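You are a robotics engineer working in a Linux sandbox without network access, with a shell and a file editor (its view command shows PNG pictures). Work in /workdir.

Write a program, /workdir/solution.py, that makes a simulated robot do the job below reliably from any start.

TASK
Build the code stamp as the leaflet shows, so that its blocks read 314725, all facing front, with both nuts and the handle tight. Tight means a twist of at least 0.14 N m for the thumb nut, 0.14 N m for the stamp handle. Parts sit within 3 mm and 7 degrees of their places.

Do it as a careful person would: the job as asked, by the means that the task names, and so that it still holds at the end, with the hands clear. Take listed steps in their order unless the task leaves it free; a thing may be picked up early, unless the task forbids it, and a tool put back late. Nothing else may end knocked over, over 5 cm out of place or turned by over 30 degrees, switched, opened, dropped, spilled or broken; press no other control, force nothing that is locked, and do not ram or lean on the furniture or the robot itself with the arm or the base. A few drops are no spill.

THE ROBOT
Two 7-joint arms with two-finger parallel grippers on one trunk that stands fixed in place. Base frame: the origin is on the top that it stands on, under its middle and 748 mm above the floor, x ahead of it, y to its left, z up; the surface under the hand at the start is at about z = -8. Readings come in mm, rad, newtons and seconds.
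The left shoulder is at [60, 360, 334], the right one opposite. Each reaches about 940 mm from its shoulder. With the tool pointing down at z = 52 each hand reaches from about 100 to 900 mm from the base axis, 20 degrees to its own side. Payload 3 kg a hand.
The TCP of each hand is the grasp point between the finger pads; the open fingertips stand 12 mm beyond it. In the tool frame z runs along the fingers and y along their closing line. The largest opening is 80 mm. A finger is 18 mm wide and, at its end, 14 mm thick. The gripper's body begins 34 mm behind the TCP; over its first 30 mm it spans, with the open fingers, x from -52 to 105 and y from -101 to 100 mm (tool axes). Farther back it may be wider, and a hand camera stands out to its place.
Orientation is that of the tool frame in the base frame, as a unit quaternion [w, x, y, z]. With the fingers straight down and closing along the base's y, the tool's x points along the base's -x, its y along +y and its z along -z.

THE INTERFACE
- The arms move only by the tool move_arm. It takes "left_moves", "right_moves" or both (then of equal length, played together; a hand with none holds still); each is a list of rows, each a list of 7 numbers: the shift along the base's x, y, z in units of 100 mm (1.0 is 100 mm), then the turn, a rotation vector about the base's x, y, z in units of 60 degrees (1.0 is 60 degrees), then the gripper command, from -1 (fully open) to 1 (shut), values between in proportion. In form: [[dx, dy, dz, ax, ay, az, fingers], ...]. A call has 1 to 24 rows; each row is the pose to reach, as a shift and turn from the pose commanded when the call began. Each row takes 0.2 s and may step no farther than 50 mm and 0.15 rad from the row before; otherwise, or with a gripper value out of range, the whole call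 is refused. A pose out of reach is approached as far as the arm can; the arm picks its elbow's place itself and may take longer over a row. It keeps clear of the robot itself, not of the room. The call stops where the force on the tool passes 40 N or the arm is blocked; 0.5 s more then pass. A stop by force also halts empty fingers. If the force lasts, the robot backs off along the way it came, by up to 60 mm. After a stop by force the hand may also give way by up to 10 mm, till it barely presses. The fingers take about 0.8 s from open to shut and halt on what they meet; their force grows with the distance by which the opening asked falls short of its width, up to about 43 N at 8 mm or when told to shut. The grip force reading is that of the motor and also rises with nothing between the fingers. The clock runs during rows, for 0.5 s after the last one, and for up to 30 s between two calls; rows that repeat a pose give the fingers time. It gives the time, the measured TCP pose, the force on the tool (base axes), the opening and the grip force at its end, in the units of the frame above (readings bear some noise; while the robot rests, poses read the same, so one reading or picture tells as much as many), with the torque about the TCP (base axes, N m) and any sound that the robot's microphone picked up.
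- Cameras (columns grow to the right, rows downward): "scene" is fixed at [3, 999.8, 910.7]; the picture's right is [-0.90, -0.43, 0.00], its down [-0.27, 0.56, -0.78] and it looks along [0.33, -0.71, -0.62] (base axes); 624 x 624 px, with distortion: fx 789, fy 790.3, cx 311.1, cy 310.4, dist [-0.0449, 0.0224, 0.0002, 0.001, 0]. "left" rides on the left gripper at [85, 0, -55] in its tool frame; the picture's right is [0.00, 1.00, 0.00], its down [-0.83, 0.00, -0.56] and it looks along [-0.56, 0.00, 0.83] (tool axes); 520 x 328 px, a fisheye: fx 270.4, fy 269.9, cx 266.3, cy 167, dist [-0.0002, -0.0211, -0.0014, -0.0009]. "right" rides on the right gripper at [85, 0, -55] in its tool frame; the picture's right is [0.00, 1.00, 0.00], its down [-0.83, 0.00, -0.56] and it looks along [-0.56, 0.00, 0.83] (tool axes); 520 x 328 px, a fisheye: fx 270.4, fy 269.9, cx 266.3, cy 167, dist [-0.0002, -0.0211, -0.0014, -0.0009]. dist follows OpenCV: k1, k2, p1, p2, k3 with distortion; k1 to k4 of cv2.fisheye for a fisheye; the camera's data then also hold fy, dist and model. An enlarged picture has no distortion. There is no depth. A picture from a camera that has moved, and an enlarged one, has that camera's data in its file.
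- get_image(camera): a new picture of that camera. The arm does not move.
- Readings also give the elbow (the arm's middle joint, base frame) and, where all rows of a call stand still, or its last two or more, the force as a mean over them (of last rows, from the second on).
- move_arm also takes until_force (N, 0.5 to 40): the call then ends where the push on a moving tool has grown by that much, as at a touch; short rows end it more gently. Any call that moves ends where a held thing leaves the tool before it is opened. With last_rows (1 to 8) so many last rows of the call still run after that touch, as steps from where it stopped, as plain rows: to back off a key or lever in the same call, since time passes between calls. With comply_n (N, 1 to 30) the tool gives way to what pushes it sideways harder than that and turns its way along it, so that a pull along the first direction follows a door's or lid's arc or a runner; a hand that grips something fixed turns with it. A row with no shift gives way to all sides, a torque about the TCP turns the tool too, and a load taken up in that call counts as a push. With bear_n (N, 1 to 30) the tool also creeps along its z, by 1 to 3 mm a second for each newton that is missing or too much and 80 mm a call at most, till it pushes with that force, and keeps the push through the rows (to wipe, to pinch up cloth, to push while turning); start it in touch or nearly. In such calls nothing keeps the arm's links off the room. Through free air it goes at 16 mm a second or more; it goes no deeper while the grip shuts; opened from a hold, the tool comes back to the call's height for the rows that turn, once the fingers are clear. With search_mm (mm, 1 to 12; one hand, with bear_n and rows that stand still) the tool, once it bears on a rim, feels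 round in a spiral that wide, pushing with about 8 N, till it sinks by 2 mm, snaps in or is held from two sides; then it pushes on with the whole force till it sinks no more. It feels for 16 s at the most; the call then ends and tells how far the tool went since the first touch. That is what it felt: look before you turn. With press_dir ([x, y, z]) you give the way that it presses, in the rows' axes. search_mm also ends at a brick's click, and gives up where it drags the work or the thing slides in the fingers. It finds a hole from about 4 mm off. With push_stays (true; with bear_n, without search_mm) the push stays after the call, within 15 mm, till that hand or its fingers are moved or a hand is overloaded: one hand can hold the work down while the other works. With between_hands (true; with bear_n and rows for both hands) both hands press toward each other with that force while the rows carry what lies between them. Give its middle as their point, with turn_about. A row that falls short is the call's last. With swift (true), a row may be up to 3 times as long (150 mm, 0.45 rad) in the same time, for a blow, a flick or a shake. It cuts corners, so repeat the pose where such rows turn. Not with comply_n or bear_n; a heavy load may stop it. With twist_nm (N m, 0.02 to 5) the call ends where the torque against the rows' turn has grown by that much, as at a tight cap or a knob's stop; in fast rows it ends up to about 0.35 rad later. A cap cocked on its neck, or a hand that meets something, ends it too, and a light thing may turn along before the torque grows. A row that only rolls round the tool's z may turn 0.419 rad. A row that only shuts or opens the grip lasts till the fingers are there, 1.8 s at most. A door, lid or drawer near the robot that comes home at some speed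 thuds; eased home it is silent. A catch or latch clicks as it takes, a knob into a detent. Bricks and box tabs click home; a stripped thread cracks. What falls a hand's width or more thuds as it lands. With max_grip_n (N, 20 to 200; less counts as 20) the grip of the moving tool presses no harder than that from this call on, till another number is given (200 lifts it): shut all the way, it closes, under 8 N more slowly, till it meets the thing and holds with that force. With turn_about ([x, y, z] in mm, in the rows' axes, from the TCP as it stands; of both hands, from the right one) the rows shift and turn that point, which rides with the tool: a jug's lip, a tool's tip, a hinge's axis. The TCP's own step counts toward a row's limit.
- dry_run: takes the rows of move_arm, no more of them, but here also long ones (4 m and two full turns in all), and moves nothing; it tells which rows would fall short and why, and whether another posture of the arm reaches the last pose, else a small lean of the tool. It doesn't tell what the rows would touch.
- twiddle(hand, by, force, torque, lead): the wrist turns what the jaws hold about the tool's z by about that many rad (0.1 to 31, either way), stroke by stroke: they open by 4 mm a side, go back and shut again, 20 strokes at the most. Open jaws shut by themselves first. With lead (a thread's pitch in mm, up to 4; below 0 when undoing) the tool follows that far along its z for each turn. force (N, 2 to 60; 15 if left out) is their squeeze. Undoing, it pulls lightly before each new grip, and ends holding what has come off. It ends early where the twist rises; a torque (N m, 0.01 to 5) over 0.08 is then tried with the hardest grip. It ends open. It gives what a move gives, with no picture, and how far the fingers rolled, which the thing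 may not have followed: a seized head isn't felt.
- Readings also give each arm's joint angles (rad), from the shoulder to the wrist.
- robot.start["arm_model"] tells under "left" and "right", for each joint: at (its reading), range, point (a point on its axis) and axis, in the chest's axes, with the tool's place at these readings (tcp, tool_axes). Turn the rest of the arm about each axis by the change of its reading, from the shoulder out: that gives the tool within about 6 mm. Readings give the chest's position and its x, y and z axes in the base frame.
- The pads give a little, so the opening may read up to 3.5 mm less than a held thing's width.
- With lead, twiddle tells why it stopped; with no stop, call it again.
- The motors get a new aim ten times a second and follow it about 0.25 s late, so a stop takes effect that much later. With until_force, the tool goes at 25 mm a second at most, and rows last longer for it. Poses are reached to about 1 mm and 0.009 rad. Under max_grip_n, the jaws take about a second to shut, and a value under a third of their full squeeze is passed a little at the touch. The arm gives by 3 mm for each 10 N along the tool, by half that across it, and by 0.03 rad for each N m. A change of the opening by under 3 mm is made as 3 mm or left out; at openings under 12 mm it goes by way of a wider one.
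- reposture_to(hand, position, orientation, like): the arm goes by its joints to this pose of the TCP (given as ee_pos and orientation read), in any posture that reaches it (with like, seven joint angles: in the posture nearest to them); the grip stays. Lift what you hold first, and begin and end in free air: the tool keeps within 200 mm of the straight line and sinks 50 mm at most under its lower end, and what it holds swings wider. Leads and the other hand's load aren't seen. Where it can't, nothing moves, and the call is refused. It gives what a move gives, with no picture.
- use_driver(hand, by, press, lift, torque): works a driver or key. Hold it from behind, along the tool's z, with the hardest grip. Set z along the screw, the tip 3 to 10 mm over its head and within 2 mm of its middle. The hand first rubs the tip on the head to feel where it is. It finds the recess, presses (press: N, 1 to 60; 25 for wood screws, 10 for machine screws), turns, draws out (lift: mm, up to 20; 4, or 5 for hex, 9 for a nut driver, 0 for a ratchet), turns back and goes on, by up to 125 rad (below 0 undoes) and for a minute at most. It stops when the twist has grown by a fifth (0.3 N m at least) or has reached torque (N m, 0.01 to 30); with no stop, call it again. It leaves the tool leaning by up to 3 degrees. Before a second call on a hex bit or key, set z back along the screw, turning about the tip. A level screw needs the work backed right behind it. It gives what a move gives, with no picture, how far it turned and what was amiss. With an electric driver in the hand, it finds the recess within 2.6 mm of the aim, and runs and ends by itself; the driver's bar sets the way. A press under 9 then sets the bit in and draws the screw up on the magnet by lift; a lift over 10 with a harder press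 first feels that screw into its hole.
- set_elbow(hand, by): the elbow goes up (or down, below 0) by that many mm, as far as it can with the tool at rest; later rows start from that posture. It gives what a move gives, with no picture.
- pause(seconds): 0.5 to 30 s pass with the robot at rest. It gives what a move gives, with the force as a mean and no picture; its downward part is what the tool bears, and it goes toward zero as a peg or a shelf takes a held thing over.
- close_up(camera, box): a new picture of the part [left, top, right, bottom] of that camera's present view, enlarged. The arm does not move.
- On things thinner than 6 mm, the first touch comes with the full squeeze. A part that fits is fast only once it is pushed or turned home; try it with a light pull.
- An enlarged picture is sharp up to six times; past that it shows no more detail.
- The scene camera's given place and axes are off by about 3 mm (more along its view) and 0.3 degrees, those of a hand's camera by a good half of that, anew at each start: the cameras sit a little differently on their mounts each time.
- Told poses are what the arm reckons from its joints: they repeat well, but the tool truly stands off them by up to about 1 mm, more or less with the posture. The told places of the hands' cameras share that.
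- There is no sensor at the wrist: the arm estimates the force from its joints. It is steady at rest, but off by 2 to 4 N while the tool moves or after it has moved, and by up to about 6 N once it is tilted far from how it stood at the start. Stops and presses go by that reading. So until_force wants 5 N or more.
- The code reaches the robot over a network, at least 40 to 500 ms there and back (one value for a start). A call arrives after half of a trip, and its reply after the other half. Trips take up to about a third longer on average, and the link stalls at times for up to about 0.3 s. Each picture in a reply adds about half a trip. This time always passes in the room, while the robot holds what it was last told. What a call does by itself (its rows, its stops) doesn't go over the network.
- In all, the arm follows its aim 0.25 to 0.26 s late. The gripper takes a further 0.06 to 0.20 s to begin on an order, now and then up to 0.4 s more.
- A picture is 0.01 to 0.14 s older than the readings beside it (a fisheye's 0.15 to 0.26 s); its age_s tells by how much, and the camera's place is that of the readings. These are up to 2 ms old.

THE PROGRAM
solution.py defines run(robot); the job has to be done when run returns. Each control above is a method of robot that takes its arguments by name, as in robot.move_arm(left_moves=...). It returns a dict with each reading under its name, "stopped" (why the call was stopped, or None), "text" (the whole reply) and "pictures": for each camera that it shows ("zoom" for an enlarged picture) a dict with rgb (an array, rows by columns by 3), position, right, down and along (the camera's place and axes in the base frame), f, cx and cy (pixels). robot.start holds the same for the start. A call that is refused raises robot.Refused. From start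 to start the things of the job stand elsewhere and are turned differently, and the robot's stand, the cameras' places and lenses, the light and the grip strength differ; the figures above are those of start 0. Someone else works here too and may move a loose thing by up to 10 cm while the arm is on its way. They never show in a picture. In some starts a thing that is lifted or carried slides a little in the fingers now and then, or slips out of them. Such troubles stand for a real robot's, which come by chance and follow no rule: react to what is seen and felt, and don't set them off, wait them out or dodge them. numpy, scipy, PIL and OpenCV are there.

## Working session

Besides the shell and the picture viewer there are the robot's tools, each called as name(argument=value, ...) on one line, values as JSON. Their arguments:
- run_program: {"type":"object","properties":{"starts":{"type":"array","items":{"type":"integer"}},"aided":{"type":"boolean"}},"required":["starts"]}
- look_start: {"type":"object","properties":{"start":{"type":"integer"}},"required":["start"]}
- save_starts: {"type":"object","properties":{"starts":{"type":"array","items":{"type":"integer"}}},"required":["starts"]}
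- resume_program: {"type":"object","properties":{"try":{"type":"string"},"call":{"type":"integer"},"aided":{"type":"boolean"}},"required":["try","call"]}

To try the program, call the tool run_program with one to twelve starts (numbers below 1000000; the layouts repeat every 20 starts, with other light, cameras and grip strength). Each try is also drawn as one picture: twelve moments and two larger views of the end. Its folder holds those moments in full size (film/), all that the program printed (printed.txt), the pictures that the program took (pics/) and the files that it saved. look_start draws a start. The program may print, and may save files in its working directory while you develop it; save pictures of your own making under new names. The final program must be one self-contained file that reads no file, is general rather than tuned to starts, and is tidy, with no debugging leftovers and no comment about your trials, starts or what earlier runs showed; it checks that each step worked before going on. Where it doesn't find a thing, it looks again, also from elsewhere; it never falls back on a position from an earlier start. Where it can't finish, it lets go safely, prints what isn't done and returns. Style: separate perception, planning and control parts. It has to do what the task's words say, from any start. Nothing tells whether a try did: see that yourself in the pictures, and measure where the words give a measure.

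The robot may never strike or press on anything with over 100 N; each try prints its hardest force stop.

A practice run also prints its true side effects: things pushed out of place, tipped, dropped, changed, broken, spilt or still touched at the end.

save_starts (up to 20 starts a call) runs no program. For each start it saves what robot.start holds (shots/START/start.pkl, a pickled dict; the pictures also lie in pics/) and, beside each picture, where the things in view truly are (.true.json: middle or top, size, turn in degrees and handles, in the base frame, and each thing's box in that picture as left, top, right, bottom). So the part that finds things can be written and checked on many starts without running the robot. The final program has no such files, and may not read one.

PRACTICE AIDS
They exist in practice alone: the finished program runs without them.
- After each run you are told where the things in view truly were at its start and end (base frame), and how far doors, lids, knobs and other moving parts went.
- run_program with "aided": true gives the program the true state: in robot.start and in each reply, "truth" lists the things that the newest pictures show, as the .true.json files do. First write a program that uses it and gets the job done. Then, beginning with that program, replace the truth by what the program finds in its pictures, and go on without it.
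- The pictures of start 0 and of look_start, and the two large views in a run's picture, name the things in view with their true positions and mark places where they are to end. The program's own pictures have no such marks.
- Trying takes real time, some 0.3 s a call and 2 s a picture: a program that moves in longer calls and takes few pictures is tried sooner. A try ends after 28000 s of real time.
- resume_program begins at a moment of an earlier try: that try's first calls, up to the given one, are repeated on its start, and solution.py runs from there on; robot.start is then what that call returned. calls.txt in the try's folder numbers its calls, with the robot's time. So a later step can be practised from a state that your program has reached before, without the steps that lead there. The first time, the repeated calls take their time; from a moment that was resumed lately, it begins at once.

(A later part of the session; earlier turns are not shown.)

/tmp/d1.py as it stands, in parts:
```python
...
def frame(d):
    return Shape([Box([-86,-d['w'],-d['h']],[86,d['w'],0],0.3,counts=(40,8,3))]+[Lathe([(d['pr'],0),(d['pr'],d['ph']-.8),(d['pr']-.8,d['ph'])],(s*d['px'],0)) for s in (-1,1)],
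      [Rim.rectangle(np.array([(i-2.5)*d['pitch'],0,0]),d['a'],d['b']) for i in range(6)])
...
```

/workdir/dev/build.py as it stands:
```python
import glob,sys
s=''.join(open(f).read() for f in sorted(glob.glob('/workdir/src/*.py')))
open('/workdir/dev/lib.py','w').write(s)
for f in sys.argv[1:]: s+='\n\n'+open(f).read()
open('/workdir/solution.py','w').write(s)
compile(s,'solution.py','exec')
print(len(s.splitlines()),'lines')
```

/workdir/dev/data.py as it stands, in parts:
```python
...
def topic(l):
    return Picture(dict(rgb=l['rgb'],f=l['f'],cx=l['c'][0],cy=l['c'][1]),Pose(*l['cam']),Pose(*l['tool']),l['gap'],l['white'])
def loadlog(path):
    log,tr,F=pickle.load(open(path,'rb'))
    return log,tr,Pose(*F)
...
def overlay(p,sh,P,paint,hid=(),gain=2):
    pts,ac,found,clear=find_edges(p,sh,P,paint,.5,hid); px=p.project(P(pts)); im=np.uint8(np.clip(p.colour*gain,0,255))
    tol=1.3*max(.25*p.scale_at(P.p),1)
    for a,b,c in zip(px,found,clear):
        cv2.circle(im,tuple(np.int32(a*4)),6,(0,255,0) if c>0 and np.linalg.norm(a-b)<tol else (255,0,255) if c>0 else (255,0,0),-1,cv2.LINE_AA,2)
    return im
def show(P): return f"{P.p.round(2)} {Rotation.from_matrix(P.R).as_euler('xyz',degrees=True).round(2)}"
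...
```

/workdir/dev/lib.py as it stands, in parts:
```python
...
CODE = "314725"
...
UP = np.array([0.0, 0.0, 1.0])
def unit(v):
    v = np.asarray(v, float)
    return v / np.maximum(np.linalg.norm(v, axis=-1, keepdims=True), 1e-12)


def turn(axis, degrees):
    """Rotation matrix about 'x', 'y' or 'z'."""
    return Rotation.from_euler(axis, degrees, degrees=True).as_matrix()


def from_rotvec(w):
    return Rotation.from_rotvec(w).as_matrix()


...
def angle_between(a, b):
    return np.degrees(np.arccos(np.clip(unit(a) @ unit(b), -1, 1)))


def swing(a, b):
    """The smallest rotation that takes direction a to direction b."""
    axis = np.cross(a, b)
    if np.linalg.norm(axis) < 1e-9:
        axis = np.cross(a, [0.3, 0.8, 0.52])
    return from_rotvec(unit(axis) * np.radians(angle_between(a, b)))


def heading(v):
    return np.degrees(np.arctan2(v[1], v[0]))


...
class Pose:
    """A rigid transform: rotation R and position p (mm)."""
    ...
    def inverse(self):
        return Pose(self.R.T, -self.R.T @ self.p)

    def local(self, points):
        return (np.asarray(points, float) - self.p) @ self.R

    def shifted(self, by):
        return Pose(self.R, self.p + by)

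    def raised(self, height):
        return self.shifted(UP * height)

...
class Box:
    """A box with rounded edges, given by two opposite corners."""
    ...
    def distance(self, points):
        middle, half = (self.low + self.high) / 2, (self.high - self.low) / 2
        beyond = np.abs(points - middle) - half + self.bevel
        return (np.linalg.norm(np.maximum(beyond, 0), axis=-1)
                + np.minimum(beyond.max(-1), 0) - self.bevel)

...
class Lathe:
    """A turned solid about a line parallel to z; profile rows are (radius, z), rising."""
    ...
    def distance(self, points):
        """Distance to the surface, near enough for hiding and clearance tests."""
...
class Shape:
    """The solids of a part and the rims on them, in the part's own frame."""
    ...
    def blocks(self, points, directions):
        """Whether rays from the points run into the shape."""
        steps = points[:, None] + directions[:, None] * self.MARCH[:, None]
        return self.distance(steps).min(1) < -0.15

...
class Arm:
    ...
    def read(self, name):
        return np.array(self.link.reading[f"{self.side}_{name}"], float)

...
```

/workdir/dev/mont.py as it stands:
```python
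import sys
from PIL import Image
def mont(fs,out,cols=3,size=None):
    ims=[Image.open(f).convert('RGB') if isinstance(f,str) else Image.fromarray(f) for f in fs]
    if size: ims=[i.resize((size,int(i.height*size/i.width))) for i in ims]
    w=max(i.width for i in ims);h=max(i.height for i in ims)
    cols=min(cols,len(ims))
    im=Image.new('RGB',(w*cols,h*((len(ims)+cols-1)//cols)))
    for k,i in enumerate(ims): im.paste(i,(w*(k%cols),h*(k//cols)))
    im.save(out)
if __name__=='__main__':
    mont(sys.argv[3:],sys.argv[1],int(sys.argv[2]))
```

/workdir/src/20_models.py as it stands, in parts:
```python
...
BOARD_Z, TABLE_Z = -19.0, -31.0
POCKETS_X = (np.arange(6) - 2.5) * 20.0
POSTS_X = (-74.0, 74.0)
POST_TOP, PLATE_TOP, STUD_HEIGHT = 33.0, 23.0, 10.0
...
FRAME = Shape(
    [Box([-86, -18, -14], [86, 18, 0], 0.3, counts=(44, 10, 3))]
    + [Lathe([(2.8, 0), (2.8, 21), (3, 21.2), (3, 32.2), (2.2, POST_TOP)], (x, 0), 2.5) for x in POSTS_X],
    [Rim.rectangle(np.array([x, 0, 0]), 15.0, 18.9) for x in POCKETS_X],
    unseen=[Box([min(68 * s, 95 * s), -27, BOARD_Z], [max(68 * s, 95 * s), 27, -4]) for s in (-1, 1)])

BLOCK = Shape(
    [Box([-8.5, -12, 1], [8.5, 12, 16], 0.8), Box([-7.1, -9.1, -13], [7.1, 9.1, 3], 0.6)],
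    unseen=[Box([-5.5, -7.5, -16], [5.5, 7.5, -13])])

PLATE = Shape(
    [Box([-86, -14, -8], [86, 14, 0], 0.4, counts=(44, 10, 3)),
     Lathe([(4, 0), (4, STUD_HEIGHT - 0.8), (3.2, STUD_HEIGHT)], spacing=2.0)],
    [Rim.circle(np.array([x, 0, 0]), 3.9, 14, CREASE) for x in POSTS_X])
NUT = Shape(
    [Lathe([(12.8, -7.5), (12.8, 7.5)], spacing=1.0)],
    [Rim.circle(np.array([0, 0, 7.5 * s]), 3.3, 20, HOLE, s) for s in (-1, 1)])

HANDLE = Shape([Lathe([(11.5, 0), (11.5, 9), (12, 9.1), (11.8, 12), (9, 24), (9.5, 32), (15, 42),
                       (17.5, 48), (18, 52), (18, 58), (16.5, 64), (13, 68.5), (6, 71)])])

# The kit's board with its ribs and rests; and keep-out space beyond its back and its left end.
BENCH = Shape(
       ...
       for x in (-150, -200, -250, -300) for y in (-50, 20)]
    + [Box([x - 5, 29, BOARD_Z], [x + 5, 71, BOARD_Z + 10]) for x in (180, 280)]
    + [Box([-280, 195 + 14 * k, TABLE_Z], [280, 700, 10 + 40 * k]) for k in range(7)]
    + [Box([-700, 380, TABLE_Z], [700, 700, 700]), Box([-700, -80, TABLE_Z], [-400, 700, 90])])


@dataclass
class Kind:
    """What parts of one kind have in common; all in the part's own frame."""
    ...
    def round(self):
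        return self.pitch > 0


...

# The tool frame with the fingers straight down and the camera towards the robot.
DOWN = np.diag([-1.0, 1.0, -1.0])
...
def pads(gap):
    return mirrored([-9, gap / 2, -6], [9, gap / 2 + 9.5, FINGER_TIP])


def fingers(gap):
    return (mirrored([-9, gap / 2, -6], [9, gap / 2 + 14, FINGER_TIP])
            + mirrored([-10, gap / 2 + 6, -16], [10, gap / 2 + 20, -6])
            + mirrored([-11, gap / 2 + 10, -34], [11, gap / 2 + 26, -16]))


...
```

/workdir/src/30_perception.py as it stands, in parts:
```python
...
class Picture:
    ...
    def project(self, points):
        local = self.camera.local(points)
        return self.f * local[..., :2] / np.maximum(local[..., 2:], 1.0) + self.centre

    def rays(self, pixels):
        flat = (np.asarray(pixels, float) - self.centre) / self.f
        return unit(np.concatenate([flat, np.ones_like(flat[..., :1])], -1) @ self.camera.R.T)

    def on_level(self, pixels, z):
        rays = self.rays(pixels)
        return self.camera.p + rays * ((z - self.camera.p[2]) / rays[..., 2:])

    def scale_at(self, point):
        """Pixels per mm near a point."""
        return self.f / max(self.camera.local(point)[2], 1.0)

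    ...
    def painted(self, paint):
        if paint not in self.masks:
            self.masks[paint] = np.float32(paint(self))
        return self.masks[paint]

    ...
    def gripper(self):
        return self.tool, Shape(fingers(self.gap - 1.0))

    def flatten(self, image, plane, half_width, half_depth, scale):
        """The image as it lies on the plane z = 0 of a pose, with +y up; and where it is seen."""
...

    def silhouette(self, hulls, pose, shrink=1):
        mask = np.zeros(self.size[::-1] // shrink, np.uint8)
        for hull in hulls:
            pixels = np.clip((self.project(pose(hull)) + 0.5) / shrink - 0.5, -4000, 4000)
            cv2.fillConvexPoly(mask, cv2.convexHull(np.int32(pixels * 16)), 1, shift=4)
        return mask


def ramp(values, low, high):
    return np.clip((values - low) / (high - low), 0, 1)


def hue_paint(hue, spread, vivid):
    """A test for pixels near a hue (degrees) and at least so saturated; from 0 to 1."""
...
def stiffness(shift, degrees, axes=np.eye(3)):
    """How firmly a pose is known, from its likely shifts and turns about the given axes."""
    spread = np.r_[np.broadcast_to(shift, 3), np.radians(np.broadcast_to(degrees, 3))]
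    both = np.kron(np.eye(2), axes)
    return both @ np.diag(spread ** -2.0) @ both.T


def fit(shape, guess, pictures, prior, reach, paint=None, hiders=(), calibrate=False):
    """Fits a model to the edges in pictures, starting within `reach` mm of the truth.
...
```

View /tmp/m.png

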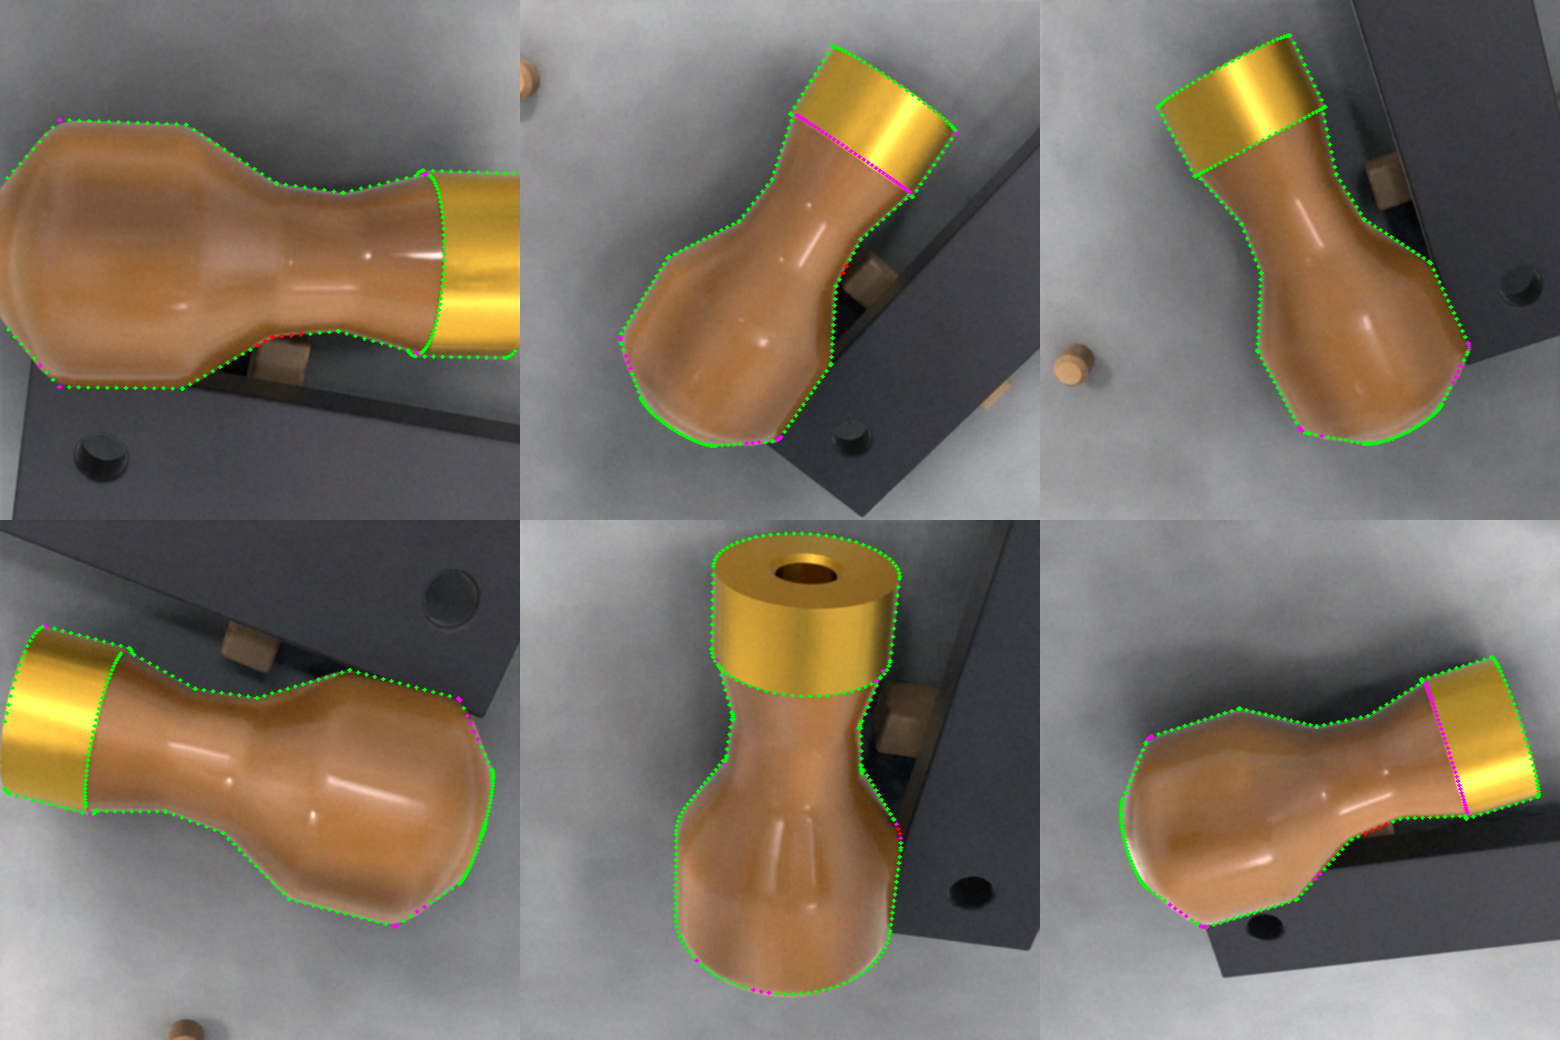

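```bash
cd /workdir && python3 - <<'E'
s=open('src/20_models.py').read()
a=s.index("BLOCK = Shape("); b=s.index("PLATE = Shape(")
s=s[:a]+'''BLOCK = Shape(
    [Box([-8.5, -12, 0.9], [8.5, 12, 16], 0.6), Box([-7.1, -9.1, -13], [7.1, 9.1, 3], 0.5)],
    unseen=[Box([-5.5, -7.5, -16], [5.5, 7.5, -13])])

# The print on the blocks' tops, one character to the mm, with the bar at the front.
DIGITS = dict(zip("314725", np.float32([[[mark == "#" for mark in word] for word in line.split()] for line in """\\
'''+open('dev/glyphs.txt').read().replace("  ..#########.  .##########.\n.##########.  .##########.  .##########.  .##########.  .##########.","  .##########.  .##########.\n.##########.  .##########.  .##########.  .##########.  .##########.")+'''
""".splitlines()]).swapaxes(0, 1)))

'''+s[b:]
a=s.index("HANDLE = Shape("); b=s.index("# The kit's board")
s=s[:a]+'''HANDLE = Shape([Lathe([(13, 0), (13, 13), (12.5, 13.01), (9.6, 24), (10.6, 33.5), (18, 46), (18, 61),
                       (16.3, 64), (9.2, 70), (1, 71.5)])])

'''+s[b:]
s=s.replace('''for x in (180, 280)]
''','''for x in (180, 280)]
    + [Box([291, -46, BOARD_Z], [299, -38, BOARD_Z + 9])]
''').replace("with its ribs and rests;","with its ribs, rests and peg;")
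a=s.index("@dataclass\nclass Kind"); b=s.index("# The tool frame with the fingers")
s=s[:a]+'''@dataclass(eq=False)
class Kind:
    """What parts of one kind have in common; all in the part's own frame."""

    shape: Shape
    rests: list     # directions that can point up when it lies on the board, upright first
    spins: list     # turns about z that leave it as it was
    sides: list     # ways to close the fingers on it: (angle about z, width)
    holds: list     # (height of the spot between the pads, how far that lies beyond the TCP)
    entry: float    # how far above its place it meets the pocket, post or stud
    topple: float   # let go at this tilt, it still settles upright
    pitch: float = 0.0


ALL_ROUND = list(range(0, 360, 15))
BLOCKS = Kind(BLOCK, [UP, [1, 0, 0], [0, 1, 0], -UP], [0], [(90, 24), (270, 24), (0, 17), (180, 17)],
              [(8.5, 6), (9, 9), (12, 9)], entry=17, topple=4)
PLATES = Kind(PLATE, [UP], [0, 180], [(90, 28), (270, 28)], [(-4, 6), (-4, 10)], entry=18, topple=0)
NUTS = Kind(NUT, [UP, [0, 1, 0]], ALL_ROUND, [(angle, 26) for angle in ALL_ROUND],
            [(0, 6.5), (0, 3)], entry=10, topple=35, pitch=1.0)
HANDLES = Kind(HANDLE, [UP, [0, 0.994, 0.108]], ALL_ROUND, [(angle, 36) for angle in ALL_ROUND],
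               [(53.5, 3), (53.5, 7)], entry=10, topple=0, pitch=1.25)


'''+s[b:]
open('src/20_models.py','w').write(s)

s=open('src/30_perception.py').read()
a=s.index("    def silhouette(self"); b=s.index("def ramp(")
s=s[:a]+'''    def silhouette(self, shape, pose, shrink):
        """The shape's outline, filled, in a picture that is smaller by `shrink`; and its corner."""
        hulls = [np.clip((self.project(pose(hull)) + 0.5) / shrink - 0.5, -200, 720) for hull in shape.hulls]
        corner = np.floor(np.vstack(hulls).min(0))
        mask = np.zeros(np.int32(np.vstack(hulls).max(0) - corner + 2)[::-1], np.uint8)
        for hull in hulls:
            cv2.fillConvexPoly(mask, cv2.convexHull(np.int32((hull - corner) * 16)), 1, shift=4)
        return np.float32(mask), corner


'''+s[b:]
s=s.replace("return self.tool, Shape(fingers(self.gap - 1.0))","return self.tool, Shape(fingers(self.gap + 2.5))")
s+='''

@dataclass(eq=False)
class Part:
    """One loose part: what it looks like, where it belongs in the frame, and where it is."""

    name: str
    kind: Kind
    paint: object
    place: Pose = None
    digit: str = None
    pose: Pose = None

    @property
    def shape(self):
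        return self.kind.shape

    @property
    def middle(self):
        return self.pose(self.shape.middle)


def kit_parts():
    """The parts in the leaflet's order, and the two spare blocks."""
    paints = {"3": hue_paint(43, 12, 0.4), "1": hue_paint(-1, 11, 0.35), "4": hue_paint(124, 40, 0.2),
              "7": hue_paint(270, 28, 0.2), "2": hue_paint(18, 10, 0.45), "5": hue_paint(218, 28, 0.28)}
    brass = hue_paint(38, 14, 0.35)
    wanted = [Part(f"block {digit}", BLOCKS, paints[digit], Pose(p=[x, 0, -0.9]), digit)
              for digit, x in zip(CODE, POCKETS_X)]
    wanted.append(Part("back plate", PLATES, black_paint, Pose(p=[0, 0, PLATE_TOP])))
    wanted += [Part(f"{side} thumb nut", NUTS, brass, Pose(p=[x, 0, PLATE_TOP + 7.5]))
               for side, x in zip(("left", "right"), POSTS_X)]
    wanted.append(Part("handle", HANDLES, hue_paint(32, 20, 0.28), Pose(p=[0, 0, PLATE_TOP])))
    return wanted, [Part("block 6", BLOCKS, hue_paint(335, 18, 0.2)), Part("block 0", BLOCKS, white_paint)]


def window(image, corner, size, outside=0.0):
    """The part of an image that begins at a corner, which may lie outside it."""
    shift = np.float32([[1, 0, -corner[0]], [0, 1, -corner[1]]])
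    return cv2.warpAffine(image, shift, tuple(map(int, size)), borderValue=outside)


class Cover:
    """Rates outlines of a part in a picture: +1 for each mm2 of its paint, -1 for each without."""

    UNSEEN = -0.25

    def __init__(self, picture, part, near, hiders):
        self.picture, self.shape = picture, part.shape
        self.shrink = max(1, int(picture.scale_at(near) / 1.4))
        self.scale = picture.scale_at(near) / self.shrink
        paint = cv2.resize(picture.painted(part.paint), None, fx=1 / self.shrink, fy=1 / self.shrink,
                           interpolation=cv2.INTER_AREA)
        disc = cv2.getStructuringElement(cv2.MORPH_ELLIPSE, (int(5 * self.scale) | 1,) * 2)
        self.worth = 2 * cv2.morphologyEx(paint, cv2.MORPH_CLOSE, disc) - 1
        for pose, shape in [picture.gripper, *hiders]:
            if picture.camera.local(pose(shape.middle))[2] > 20:
                mask, corner = picture.silhouette(shape, pose, self.shrink)
                hidden = window(mask, -corner, self.worth.shape[::-1]) > 0
                shared = part.paint is not black_paint and shape is not NUT
                self.worth[hidden] = np.maximum(self.worth[hidden] * shared, self.UNSEEN) - (not shared) * 0.1

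    def gains(self, pose, reach):
        """The outline's worth at all shifts of up to `reach` mm, and its area."""
        mask, corner = self.picture.silhouette(self.shape, pose, self.shrink)
        pad = int(reach * self.scale)
        around = window(self.worth, corner - pad, np.array(mask.shape[::-1]) + 2 * pad, self.UNSEEN)
        return cv2.matchTemplate(around, mask, cv2.TM_CCORR) / self.scale ** 2, mask.sum() / self.scale ** 2

    def gain(self, pose):
        return self.gains(pose, 0)[0].item()

    def share(self, pose):
        gains, area = self.gains(pose, 0)
        return 0.5 + 0.5 * gains.item() / area

    def best_ray(self, pose, reach):
        """The ray on which the part's middle covers most, if it keeps its orientation."""
        gains, _ = self.gains(pose, reach)
        shift = np.array(np.unravel_index(gains.argmax(), gains.shape)[::-1]) - len(gains) // 2
        return self.picture.rays(self.picture.project(pose(self.shape.middle)) + shift * self.shrink)

    def blobs(self, level):
        """Places on a level where patches of the part's paint lie."""
        disc = cv2.getStructuringElement(cv2.MORPH_ELLIPSE, (int(9 * self.scale) | 1,) * 2)
        patches = cv2.morphologyEx(np.uint8(self.worth > 0.2), cv2.MORPH_OPEN, disc)
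        _, _, stats, centres = cv2.connectedComponentsWithStats(patches)
        areas = stats[1:, cv2.CC_STAT_AREA] / self.scale ** 2
        sized = (areas > 6 * self.shape.radius) & (areas < 300 * self.shape.radius)
        return self.picture.on_level((centres[1:][sized] + 0.5) * self.shrink, level)


def resting_orientations(kind):
    step = int(np.degrees(5.5 / kind.shape.radius))
    return [turn("z", yaw) @ swing(unit(up), UP) for up in kind.rests
            for yaw in range(0, 1 if kind.pitch and up is UP else 360, step)]


def resting_height(shape, R):
    """How high the middle of a shape is when its lowest point touches a level top."""
    return -((shape.corners - shape.middle) @ R[2]).min()


def outline_guesses(covers, orientations, near, reach, level):
    """A pose for each orientation that best covers the paint in all pictures; the best first."""
    shape, guesses = covers[0].shape, []
    for R in orientations:
        pose = Pose(R, near - R @ shape.middle)
        normal = 1e-3 * np.outer(UP, UP)
        target = normal @ UP * (level + resting_height(shape, R))
        for cover in covers:
            ray = cover.best_ray(pose, reach)
            across = np.eye(3) - np.outer(ray, ray)
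            normal, target = normal + across, target + across @ cover.picture.camera.p
        guesses.append(pose.shifted(np.linalg.solve(normal, target) - near))
    return sorted(guesses, key=lambda guess: -sum(cover.gain(guess) for cover in covers))


def distinct(shape, poses, count):
    """The first few poses that don't fill nearly the same space."""
    kept = []
    for pose in poses:
        if len(kept) < count and all(shape.distance(other.local(pose(shape.corners))).max() > 2.5 for other in kept):
            kept.append(pose)
    return kept


def best_fit(part, covers, guesses, prior, hiders, reach=2.5):
    """The best of the fits from several guesses, and its quality (0 to 1)."""
    pictures = [cover.picture for cover in covers]
    fits = [fit(part.shape, guess, pictures, prior, reach, part.paint, hiders)[:2] for guess in guesses]
    rated = [(pose, support * min(cover.share(pose) for cover in covers)) for pose, support in fits]
    return max(rated, key=lambda result: result[1])


def tidied(kind, pose):
    """A round part's pose with its x axis level, and a nut's with its z axis up."""
    if not kind.pitch:
        return pose
    axis = pose.R[:, 2] * (-1 if kind is NUTS and pose.R[2, 2] < 0 else 1)
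    return Pose(turn("z", heading(axis) + 90) @ turn("x", angle_between(axis, UP)), pose.p)


def spot(part, picture, level, hiders):
    """All poses, with their quality, in which a part may be lying in a wide picture."""
    cover = Cover(picture, part, picture.on_level(picture.size / 2, level), hiders)
    found = []
    for near in cover.blobs(level + 14):
        guesses = outline_guesses([cover], resting_orientations(part.kind), near, 0.6 * part.shape.radius,
                                  level + 10 * (part.kind is PLATES))
        if cover.share(guesses[0]) > 0.55:
            found.append(best_fit(part, [cover], distinct(part.shape, guesses, 2),
                                  stiffness((4, 4, 1), (2, 2, 10)), hiders))
    return found


def measure(part, pictures, near, level, hiders):
    """The pose of a part in close pictures from several sides, however it lies; and its quality."""
    covers = [Cover(picture, part, near, hiders) for picture in pictures]
    guesses = outline_guesses(covers, resting_orientations(part.kind), near, 22, level)
    pose, quality = best_fit(part, covers, distinct(part.shape, guesses, 3), stiffness(3, 8), hiders)
    if quality < CONVINCING:
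        rng = np.random.default_rng(0)
        for spread in (0.5, 0.25, 0.12, 0.05):
            tried = [from_rotvec(rng.normal(0, spread, 3) * (k > 0)) @ guess.R
                     for guess in distinct(part.shape, guesses, 5) for k in range(40)]
            guesses = outline_guesses(covers, tried, guesses[0](part.shape.middle), 10, level)
        other = best_fit(part, covers, distinct(part.shape, guesses, 4), stiffness(3, 10), hiders)
        pose, quality = max((pose, quality), other, key=lambda result: result[1])
    for up in part.kind.rests[:1]:
        if angle_between(pose.R @ up, UP) < 2.5:
            levelled = Pose(swing(pose.R @ up, UP) @ pose.R, pose.p)
            pose = fit(part.shape, levelled, pictures, stiffness(2, (0.02, 0.02, 3)), 1.0, part.paint, hiders)[0]
    return tidied(part.kind, pose), quality


CONVINCING, DOUBTFUL = 0.68, 0.4


def measure_held(part, picture, held, hiders):
    """The part's pose in the tool's frame, after it may have slid between the pads."""
    tool = picture.tool
    before = tool @ held
    cover = Cover(picture, part, before(part.shape.middle), ())
    slid = [(tool @ Pose(turn("y", pitch), [x, 0, 3]) @ Pose(p=[0, 0, -3]) @ held).raised(-drop)
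            for pitch in np.linspace(-1, 1, 9) * np.degrees(8 / part.shape.radius)
            for x in (-2.5, 0, 2.5) for drop in (0, 2, 4, 6, 8, 10)]
    slid.sort(key=lambda pose: -cover.gain(pose))
    straight = [before.raised(-drop) for drop in (0, 3, 6)]
    pose, quality = best_fit(part, [cover], straight, stiffness((0.5, 0.3, 3), (0.4, 0.5, 0.4), tool.R), hiders, 2)
    loose = best_fit(part, [cover], distinct(part.shape, slid, 3), stiffness((2, 0.5, 3), (1, 4, 1), tool.R), hiders, 2)
    if loose[1] > quality + 0.08:
        pose, quality = loose
    return tool.inverse() @ pose, quality


def read_block(picture, pose):
    """The digit on top of a block, whether the pose has its front right, and how sure that is."""
    top, _ = picture.flatten(picture.colour, pose @ Pose(p=[0, 0, 16]), 7.5, 11.5, 4)
    ground = np.median(np.vstack([top[:, :4], top[:, -4:]]).reshape(-1, 3), axis=0)
    ink = np.float32(np.linalg.norm(top / top.sum(-1, keepdims=True).clip(1) - ground / ground.sum(), axis=-1))
    scores = {(digit, forward): cv2.matchTemplate(
        ink, cv2.resize(glyph if forward else glyph[::-1, ::-1], None, fx=4, fy=4), cv2.TM_CCOEFF_NORMED).max()
        for digit, glyph in DIGITS.items() for forward in (True, False)}
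    best = max(scores, key=scores.get)
    return *best, scores[best]
'''
open('src/30_perception.py','w').write(s)
E
python3 dev/build.py; cat > dev/t_measure.py <<'E'
import sys,time; sys.path.insert(0,'/workdir/dev')
from data import *
log,tr,F=loadlog('/workdir/runs/009_start5/log.pkl')
W,S=kit_parts(); N=dict(zip('three one four seven two five'.split(),W))
out=[]
for l in log:
    if l['tag']=='survey':
        p=topic(l); lev=F([0,0,BOARD_Z])[2]-(2.5 if l['side']=='right' else 0); im=np.uint8(np.clip(p.colour*2,0,255))
        for part in W[:8]+W[9:]+S:
            t=time.time(); r=spot(part,p,lev,[(F,FRAME)])
            if r: print(part.name,[(F.local(P(part.shape.middle)).round().astype(int).tolist(),int(P.tilt),round(q,2)) for P,q in r],round(time.time()-t,2))
        print(); out.append(im)
seen=set()
for i,l in enumerate(log):
    if isinstance(l['tag'],str): continue
    n,t=l['tag']; key=(n,tuple(t['centre']))
    if key in seen: continue
    seen.add(key); pics=[topic(m) for m in log if not isinstance(m['tag'],str) and (m['tag'][0],tuple(m['tag'][1]['centre']))==key]
    part=N[n.split()[1]] if 'block' in n else W[6] if 'plate' in n else W[7] if 'nut' in n else W[9]
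    t0=time.time(); P,q=measure(part,pics,np.array(t['centre'])+[4,-3,2],t['foot_top_z'][0],[(F,FRAME)])
    print(n,show(F.inverse()@P),round(q,2),round(time.time()-t0,2),[read_block(p,P) for p in pics] if part.digit else '')
    if not part.digit: out+=[overlay(p,part.shape,P,part.paint) for p in pics]
mont(out,'/tmp/m.png',4,480)
E
python3 dev/t_measure.py
```

```text
1110 lines
block 3 [([156, -46, -6], 2, np.float64(0.4)), ([-151, 19, -5], 0, np.float64(0.77))] 0.57
block 7 [([-150, -51, -5], 1, np.float64(0.74))] 0.29
back plate [([221, 59, -3], 1, np.float64(0.26))] 0.64
left thumb nut [([159, -42, -14], 1, np.float64(0.81)), ([-154, 21, -8], 90, np.float64(0.47))] 0.26
handle [([-170, 18, -8], 88, np.float64(0.33))] 0.55
block 0 [([130, -110, -13], 90, np.float64(0.29)), ([47, -114, -9], 90, np.float64(0.26)), ([-95, -110, -13], 90, np.float64(0.25)), ([7, -114, -9], 89, np.float64(0.27)), ([70, 0, -13], 89, np.float64(0.0)), ([-30, 4, -13], 89, np.float64(0.0)), ([-56, 0, -13], 89, np.float64(0.0)), ([-73, 5, -13], 89, np.float64(0.0)), ([151, 117, -10], 90, np.float64(0.18)), ([-131, 294, -10], 92, np.float64(0.44))] 2.22

block 3 [([-151, 18, -5], 0, np.float64(0.76))] 0.28
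block 1 [([-252, 18, -5], 3, np.float64(0.74)), ([-460, 162, -10], 90, np.float64(0.53))] 0.51
block 4 [([-152, -142, -13], 89, np.float64(0.19)), ([-195, -146, -13], 90, np.float64(0.18)), ([-265, -139, -13], 87, np.float64(0.24)), ([-173, -148, -13], 90, np.float64(0.19)), ([-244, -131, -9], 91, np.float64(0.24)), ([-170, -134, -13], 90, np.float64(0.26)), ([-194, -134, -13], 91, np.float64(0.2)), ([-200, -51, -5], 3, np.float64(0.56)), ([-269, 227, -6], 0, np.float64(0.17))] 2.57
block 7 [([-150, -51, -5], 3, np.float64(0.6))] 0.28
block 2 [([-300, -52, -5], 2, np.float64(0.8))] 0.27
block 5 [([-281, 32, -6], 2, np.float64(0.51))] 0.3
back plate [([-399, 77, -2], 2, np.float64(0.49))] 1.49
left thumb nut [([-86, -18, -9], 89, np.float64(0.26)), ([-149, 21, -14], 1, np.float64(0.63))] 0.26
handle [([-91, -2, -2], 80, np.float64(0.19))] 0.44
block 6 [([-251, -52, -5], 2, np.float64(0.95))] 0.26
block 0 [([-108, -110, -13], 90, np.float64(0.26)), ([-274, -115, -9], 90, np.float64(0.55)), ([-367, -99, -13], 89, np.float64(0.23)), ([-66, 2, -13], 89, np.float64(0.0)), ([-80, 143, -10], 89, np.float64(0.28)), ([-153, 199, -14], 90, np.float64(0.39)), ([5, 195, -10], 91, np.float64(0.38)), ([-470, 212, -6], 3, np.float64(0.69)), ([-69, 289, -14], 89, np.float64(0.48)), ([-70, 288, -13], 90, np.float64(0.47)), ([-170, 298, -14], 89, np.float64(0.46))] 2.76

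block 3 [([156, -45, -3], 4, np.float64(0.39)), ([-150, 20, -3], 0, np.float64(0.76))] 0.53
block 4 [([186, 187, -11], 90, np.float64(0.24))] 0.25
block 7 [([-150, -50, -2], 1, np.float64(0.66))] 0.27
back plate [([224, 51, 0], 1, np.float64(0.3))] 0.56
left thumb nut [([158, -42, -6], 90, np.float64(0.67)), ([-154, 22, -6], 89, np.float64(0.51))] 0.27
handle [([-166, 14, 0], 80, np.float64(0.31))] 0.53
block 0 [([131, -105, -10], 93, np.float64(0.35)), ([38, -111, -10], 89, np.float64(0.18)), ([140, -3, -11], 89, np.float64(0.15)), ([73, 7, -11], 90, np.float64(0.97)), ([53, 1, -11], 89, np.float64(0.0)), ([30, 4, -11], 89, np.float64(0.0)), ([-9, 5, -11], 89, np.float64(0.0)), ([-30, 4, -11], 89, np.float64(0.0)), ([-54, 1, -10], 89, np.float64(0.0)), ([-72, 6, -10], 89, np.float64(0.0)), ([-218, 137, -7], 90, np.float64(0.2)), ([-70, 173, -3], 1, np.float64(0.2)), ([-234, 199, -3], 178, np.float64(0.32)), ([257, 219, -7], 90, np.float64(0.62)), ([-244, 215, -4], 179, np.float64(0.15)), ([-129, 295, -7], 92, np.float64(0.41))] 3.22

block 3 [([159, -41, -3], 177, np.float64(0.48)), ([219, -40, -3], 176, np.float64(0.5))] 0.54
block 4 [([275, -132, -10], 91, np.float64(0.14)), ([396, -15, -7], 88, np.float64(0.27)), ([433, 124, -7], 89, np.float64(0.13)), ([212, 223, -7], 89, np.float64(0.18)), ([367, 194, -7], 89, np.float64(0.08)), ([191, 240, -8], 89, np.float64(0.29)), ([276, 221, -7], 90, np.float64(0.15))] 1.72
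block 2 [([312, -18, -10], 87, np.float64(0.4)), ([89, 296, -8], 89, np.float64(0.48))] 0.49
back plate [([230, 50, -1], 0, np.float64(0.79)), ([217, 280, -1], 0, np.float64(0.28))] 0.92
left thumb nut [([220, -39, -13], 6, np.float64(0.85)), ([160, -40, -11], 2, np.float64(0.7))] 0.25
handle [([295, -40, 16], 0, np.float64(0.87)), ([86, 0, -3], 83, np.float64(0.17))] 0.72
block 0 [([172, -113, -7], 89, np.float64(0.27)), ([66, 5, -11], 89, np.float64(0.0)), ([137, 199, -8], 90, np.float64(0.25)), ([-7, 196, -7], 90, np.float64(0.26)), ([489, 223, -7], 90, np.float64(0.64))] 1.11

number one block [-250.68   18.61   -5.08] [  0.1   -0.01 179.58] 0.7 0.82 [('1', False, np.float32(0.9751329)), ('1', False, np.float32(0.9736505))]
number two block [-301.77  -51.5    -6.  ] [-0.1   0.01 -0.51] 0.9 0.41 [('2', True, np.float32(0.9213837))]
number three block [-150.91   18.66   -5.12] [-0.1   0.01  0.19] 0.77 0.83 [('3', True, np.float32(0.9279078)), ('3', True, np.float32(0.9473078))]
number four block [-200.68  -51.43   -4.98] [  0.1   -0.01 179.42] 0.66 3.05 [('4', False, np.float32(0.9348142)), ('4', False, np.float32(0.94156003))]
number five block [-280.69   32.37   -5.14] [  0.1   -0.01 175.  ] 0.8 0.86 [('5', True, np.float32(0.94013274)), ('5', True, np.float32(0.9507572))]
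number seven block [-150.86  -51.4    -4.87] [  0.1   -0.01 179.48] 0.76 0.85 [('7', False, np.float32(0.95232993)), ('7', False, np.float32(0.96655405))]
back plate [229.92  50.13  -1.74] [  0.1   -0.02 179.97] 0.81 2.2 
thumb nut [160.84 -38.82 -10.59] [ 44.6   -0.07 -55.46] 0.46 2.26 
thumb nut [220.7  -38.82 -10.29] [ 44.61  -0.07 -55.28] 0.45 2.24 
stamp handle [294.57 -39.92 -17.9 ] [ 0.01  0.1  81.17] 0.75 0.99 
```

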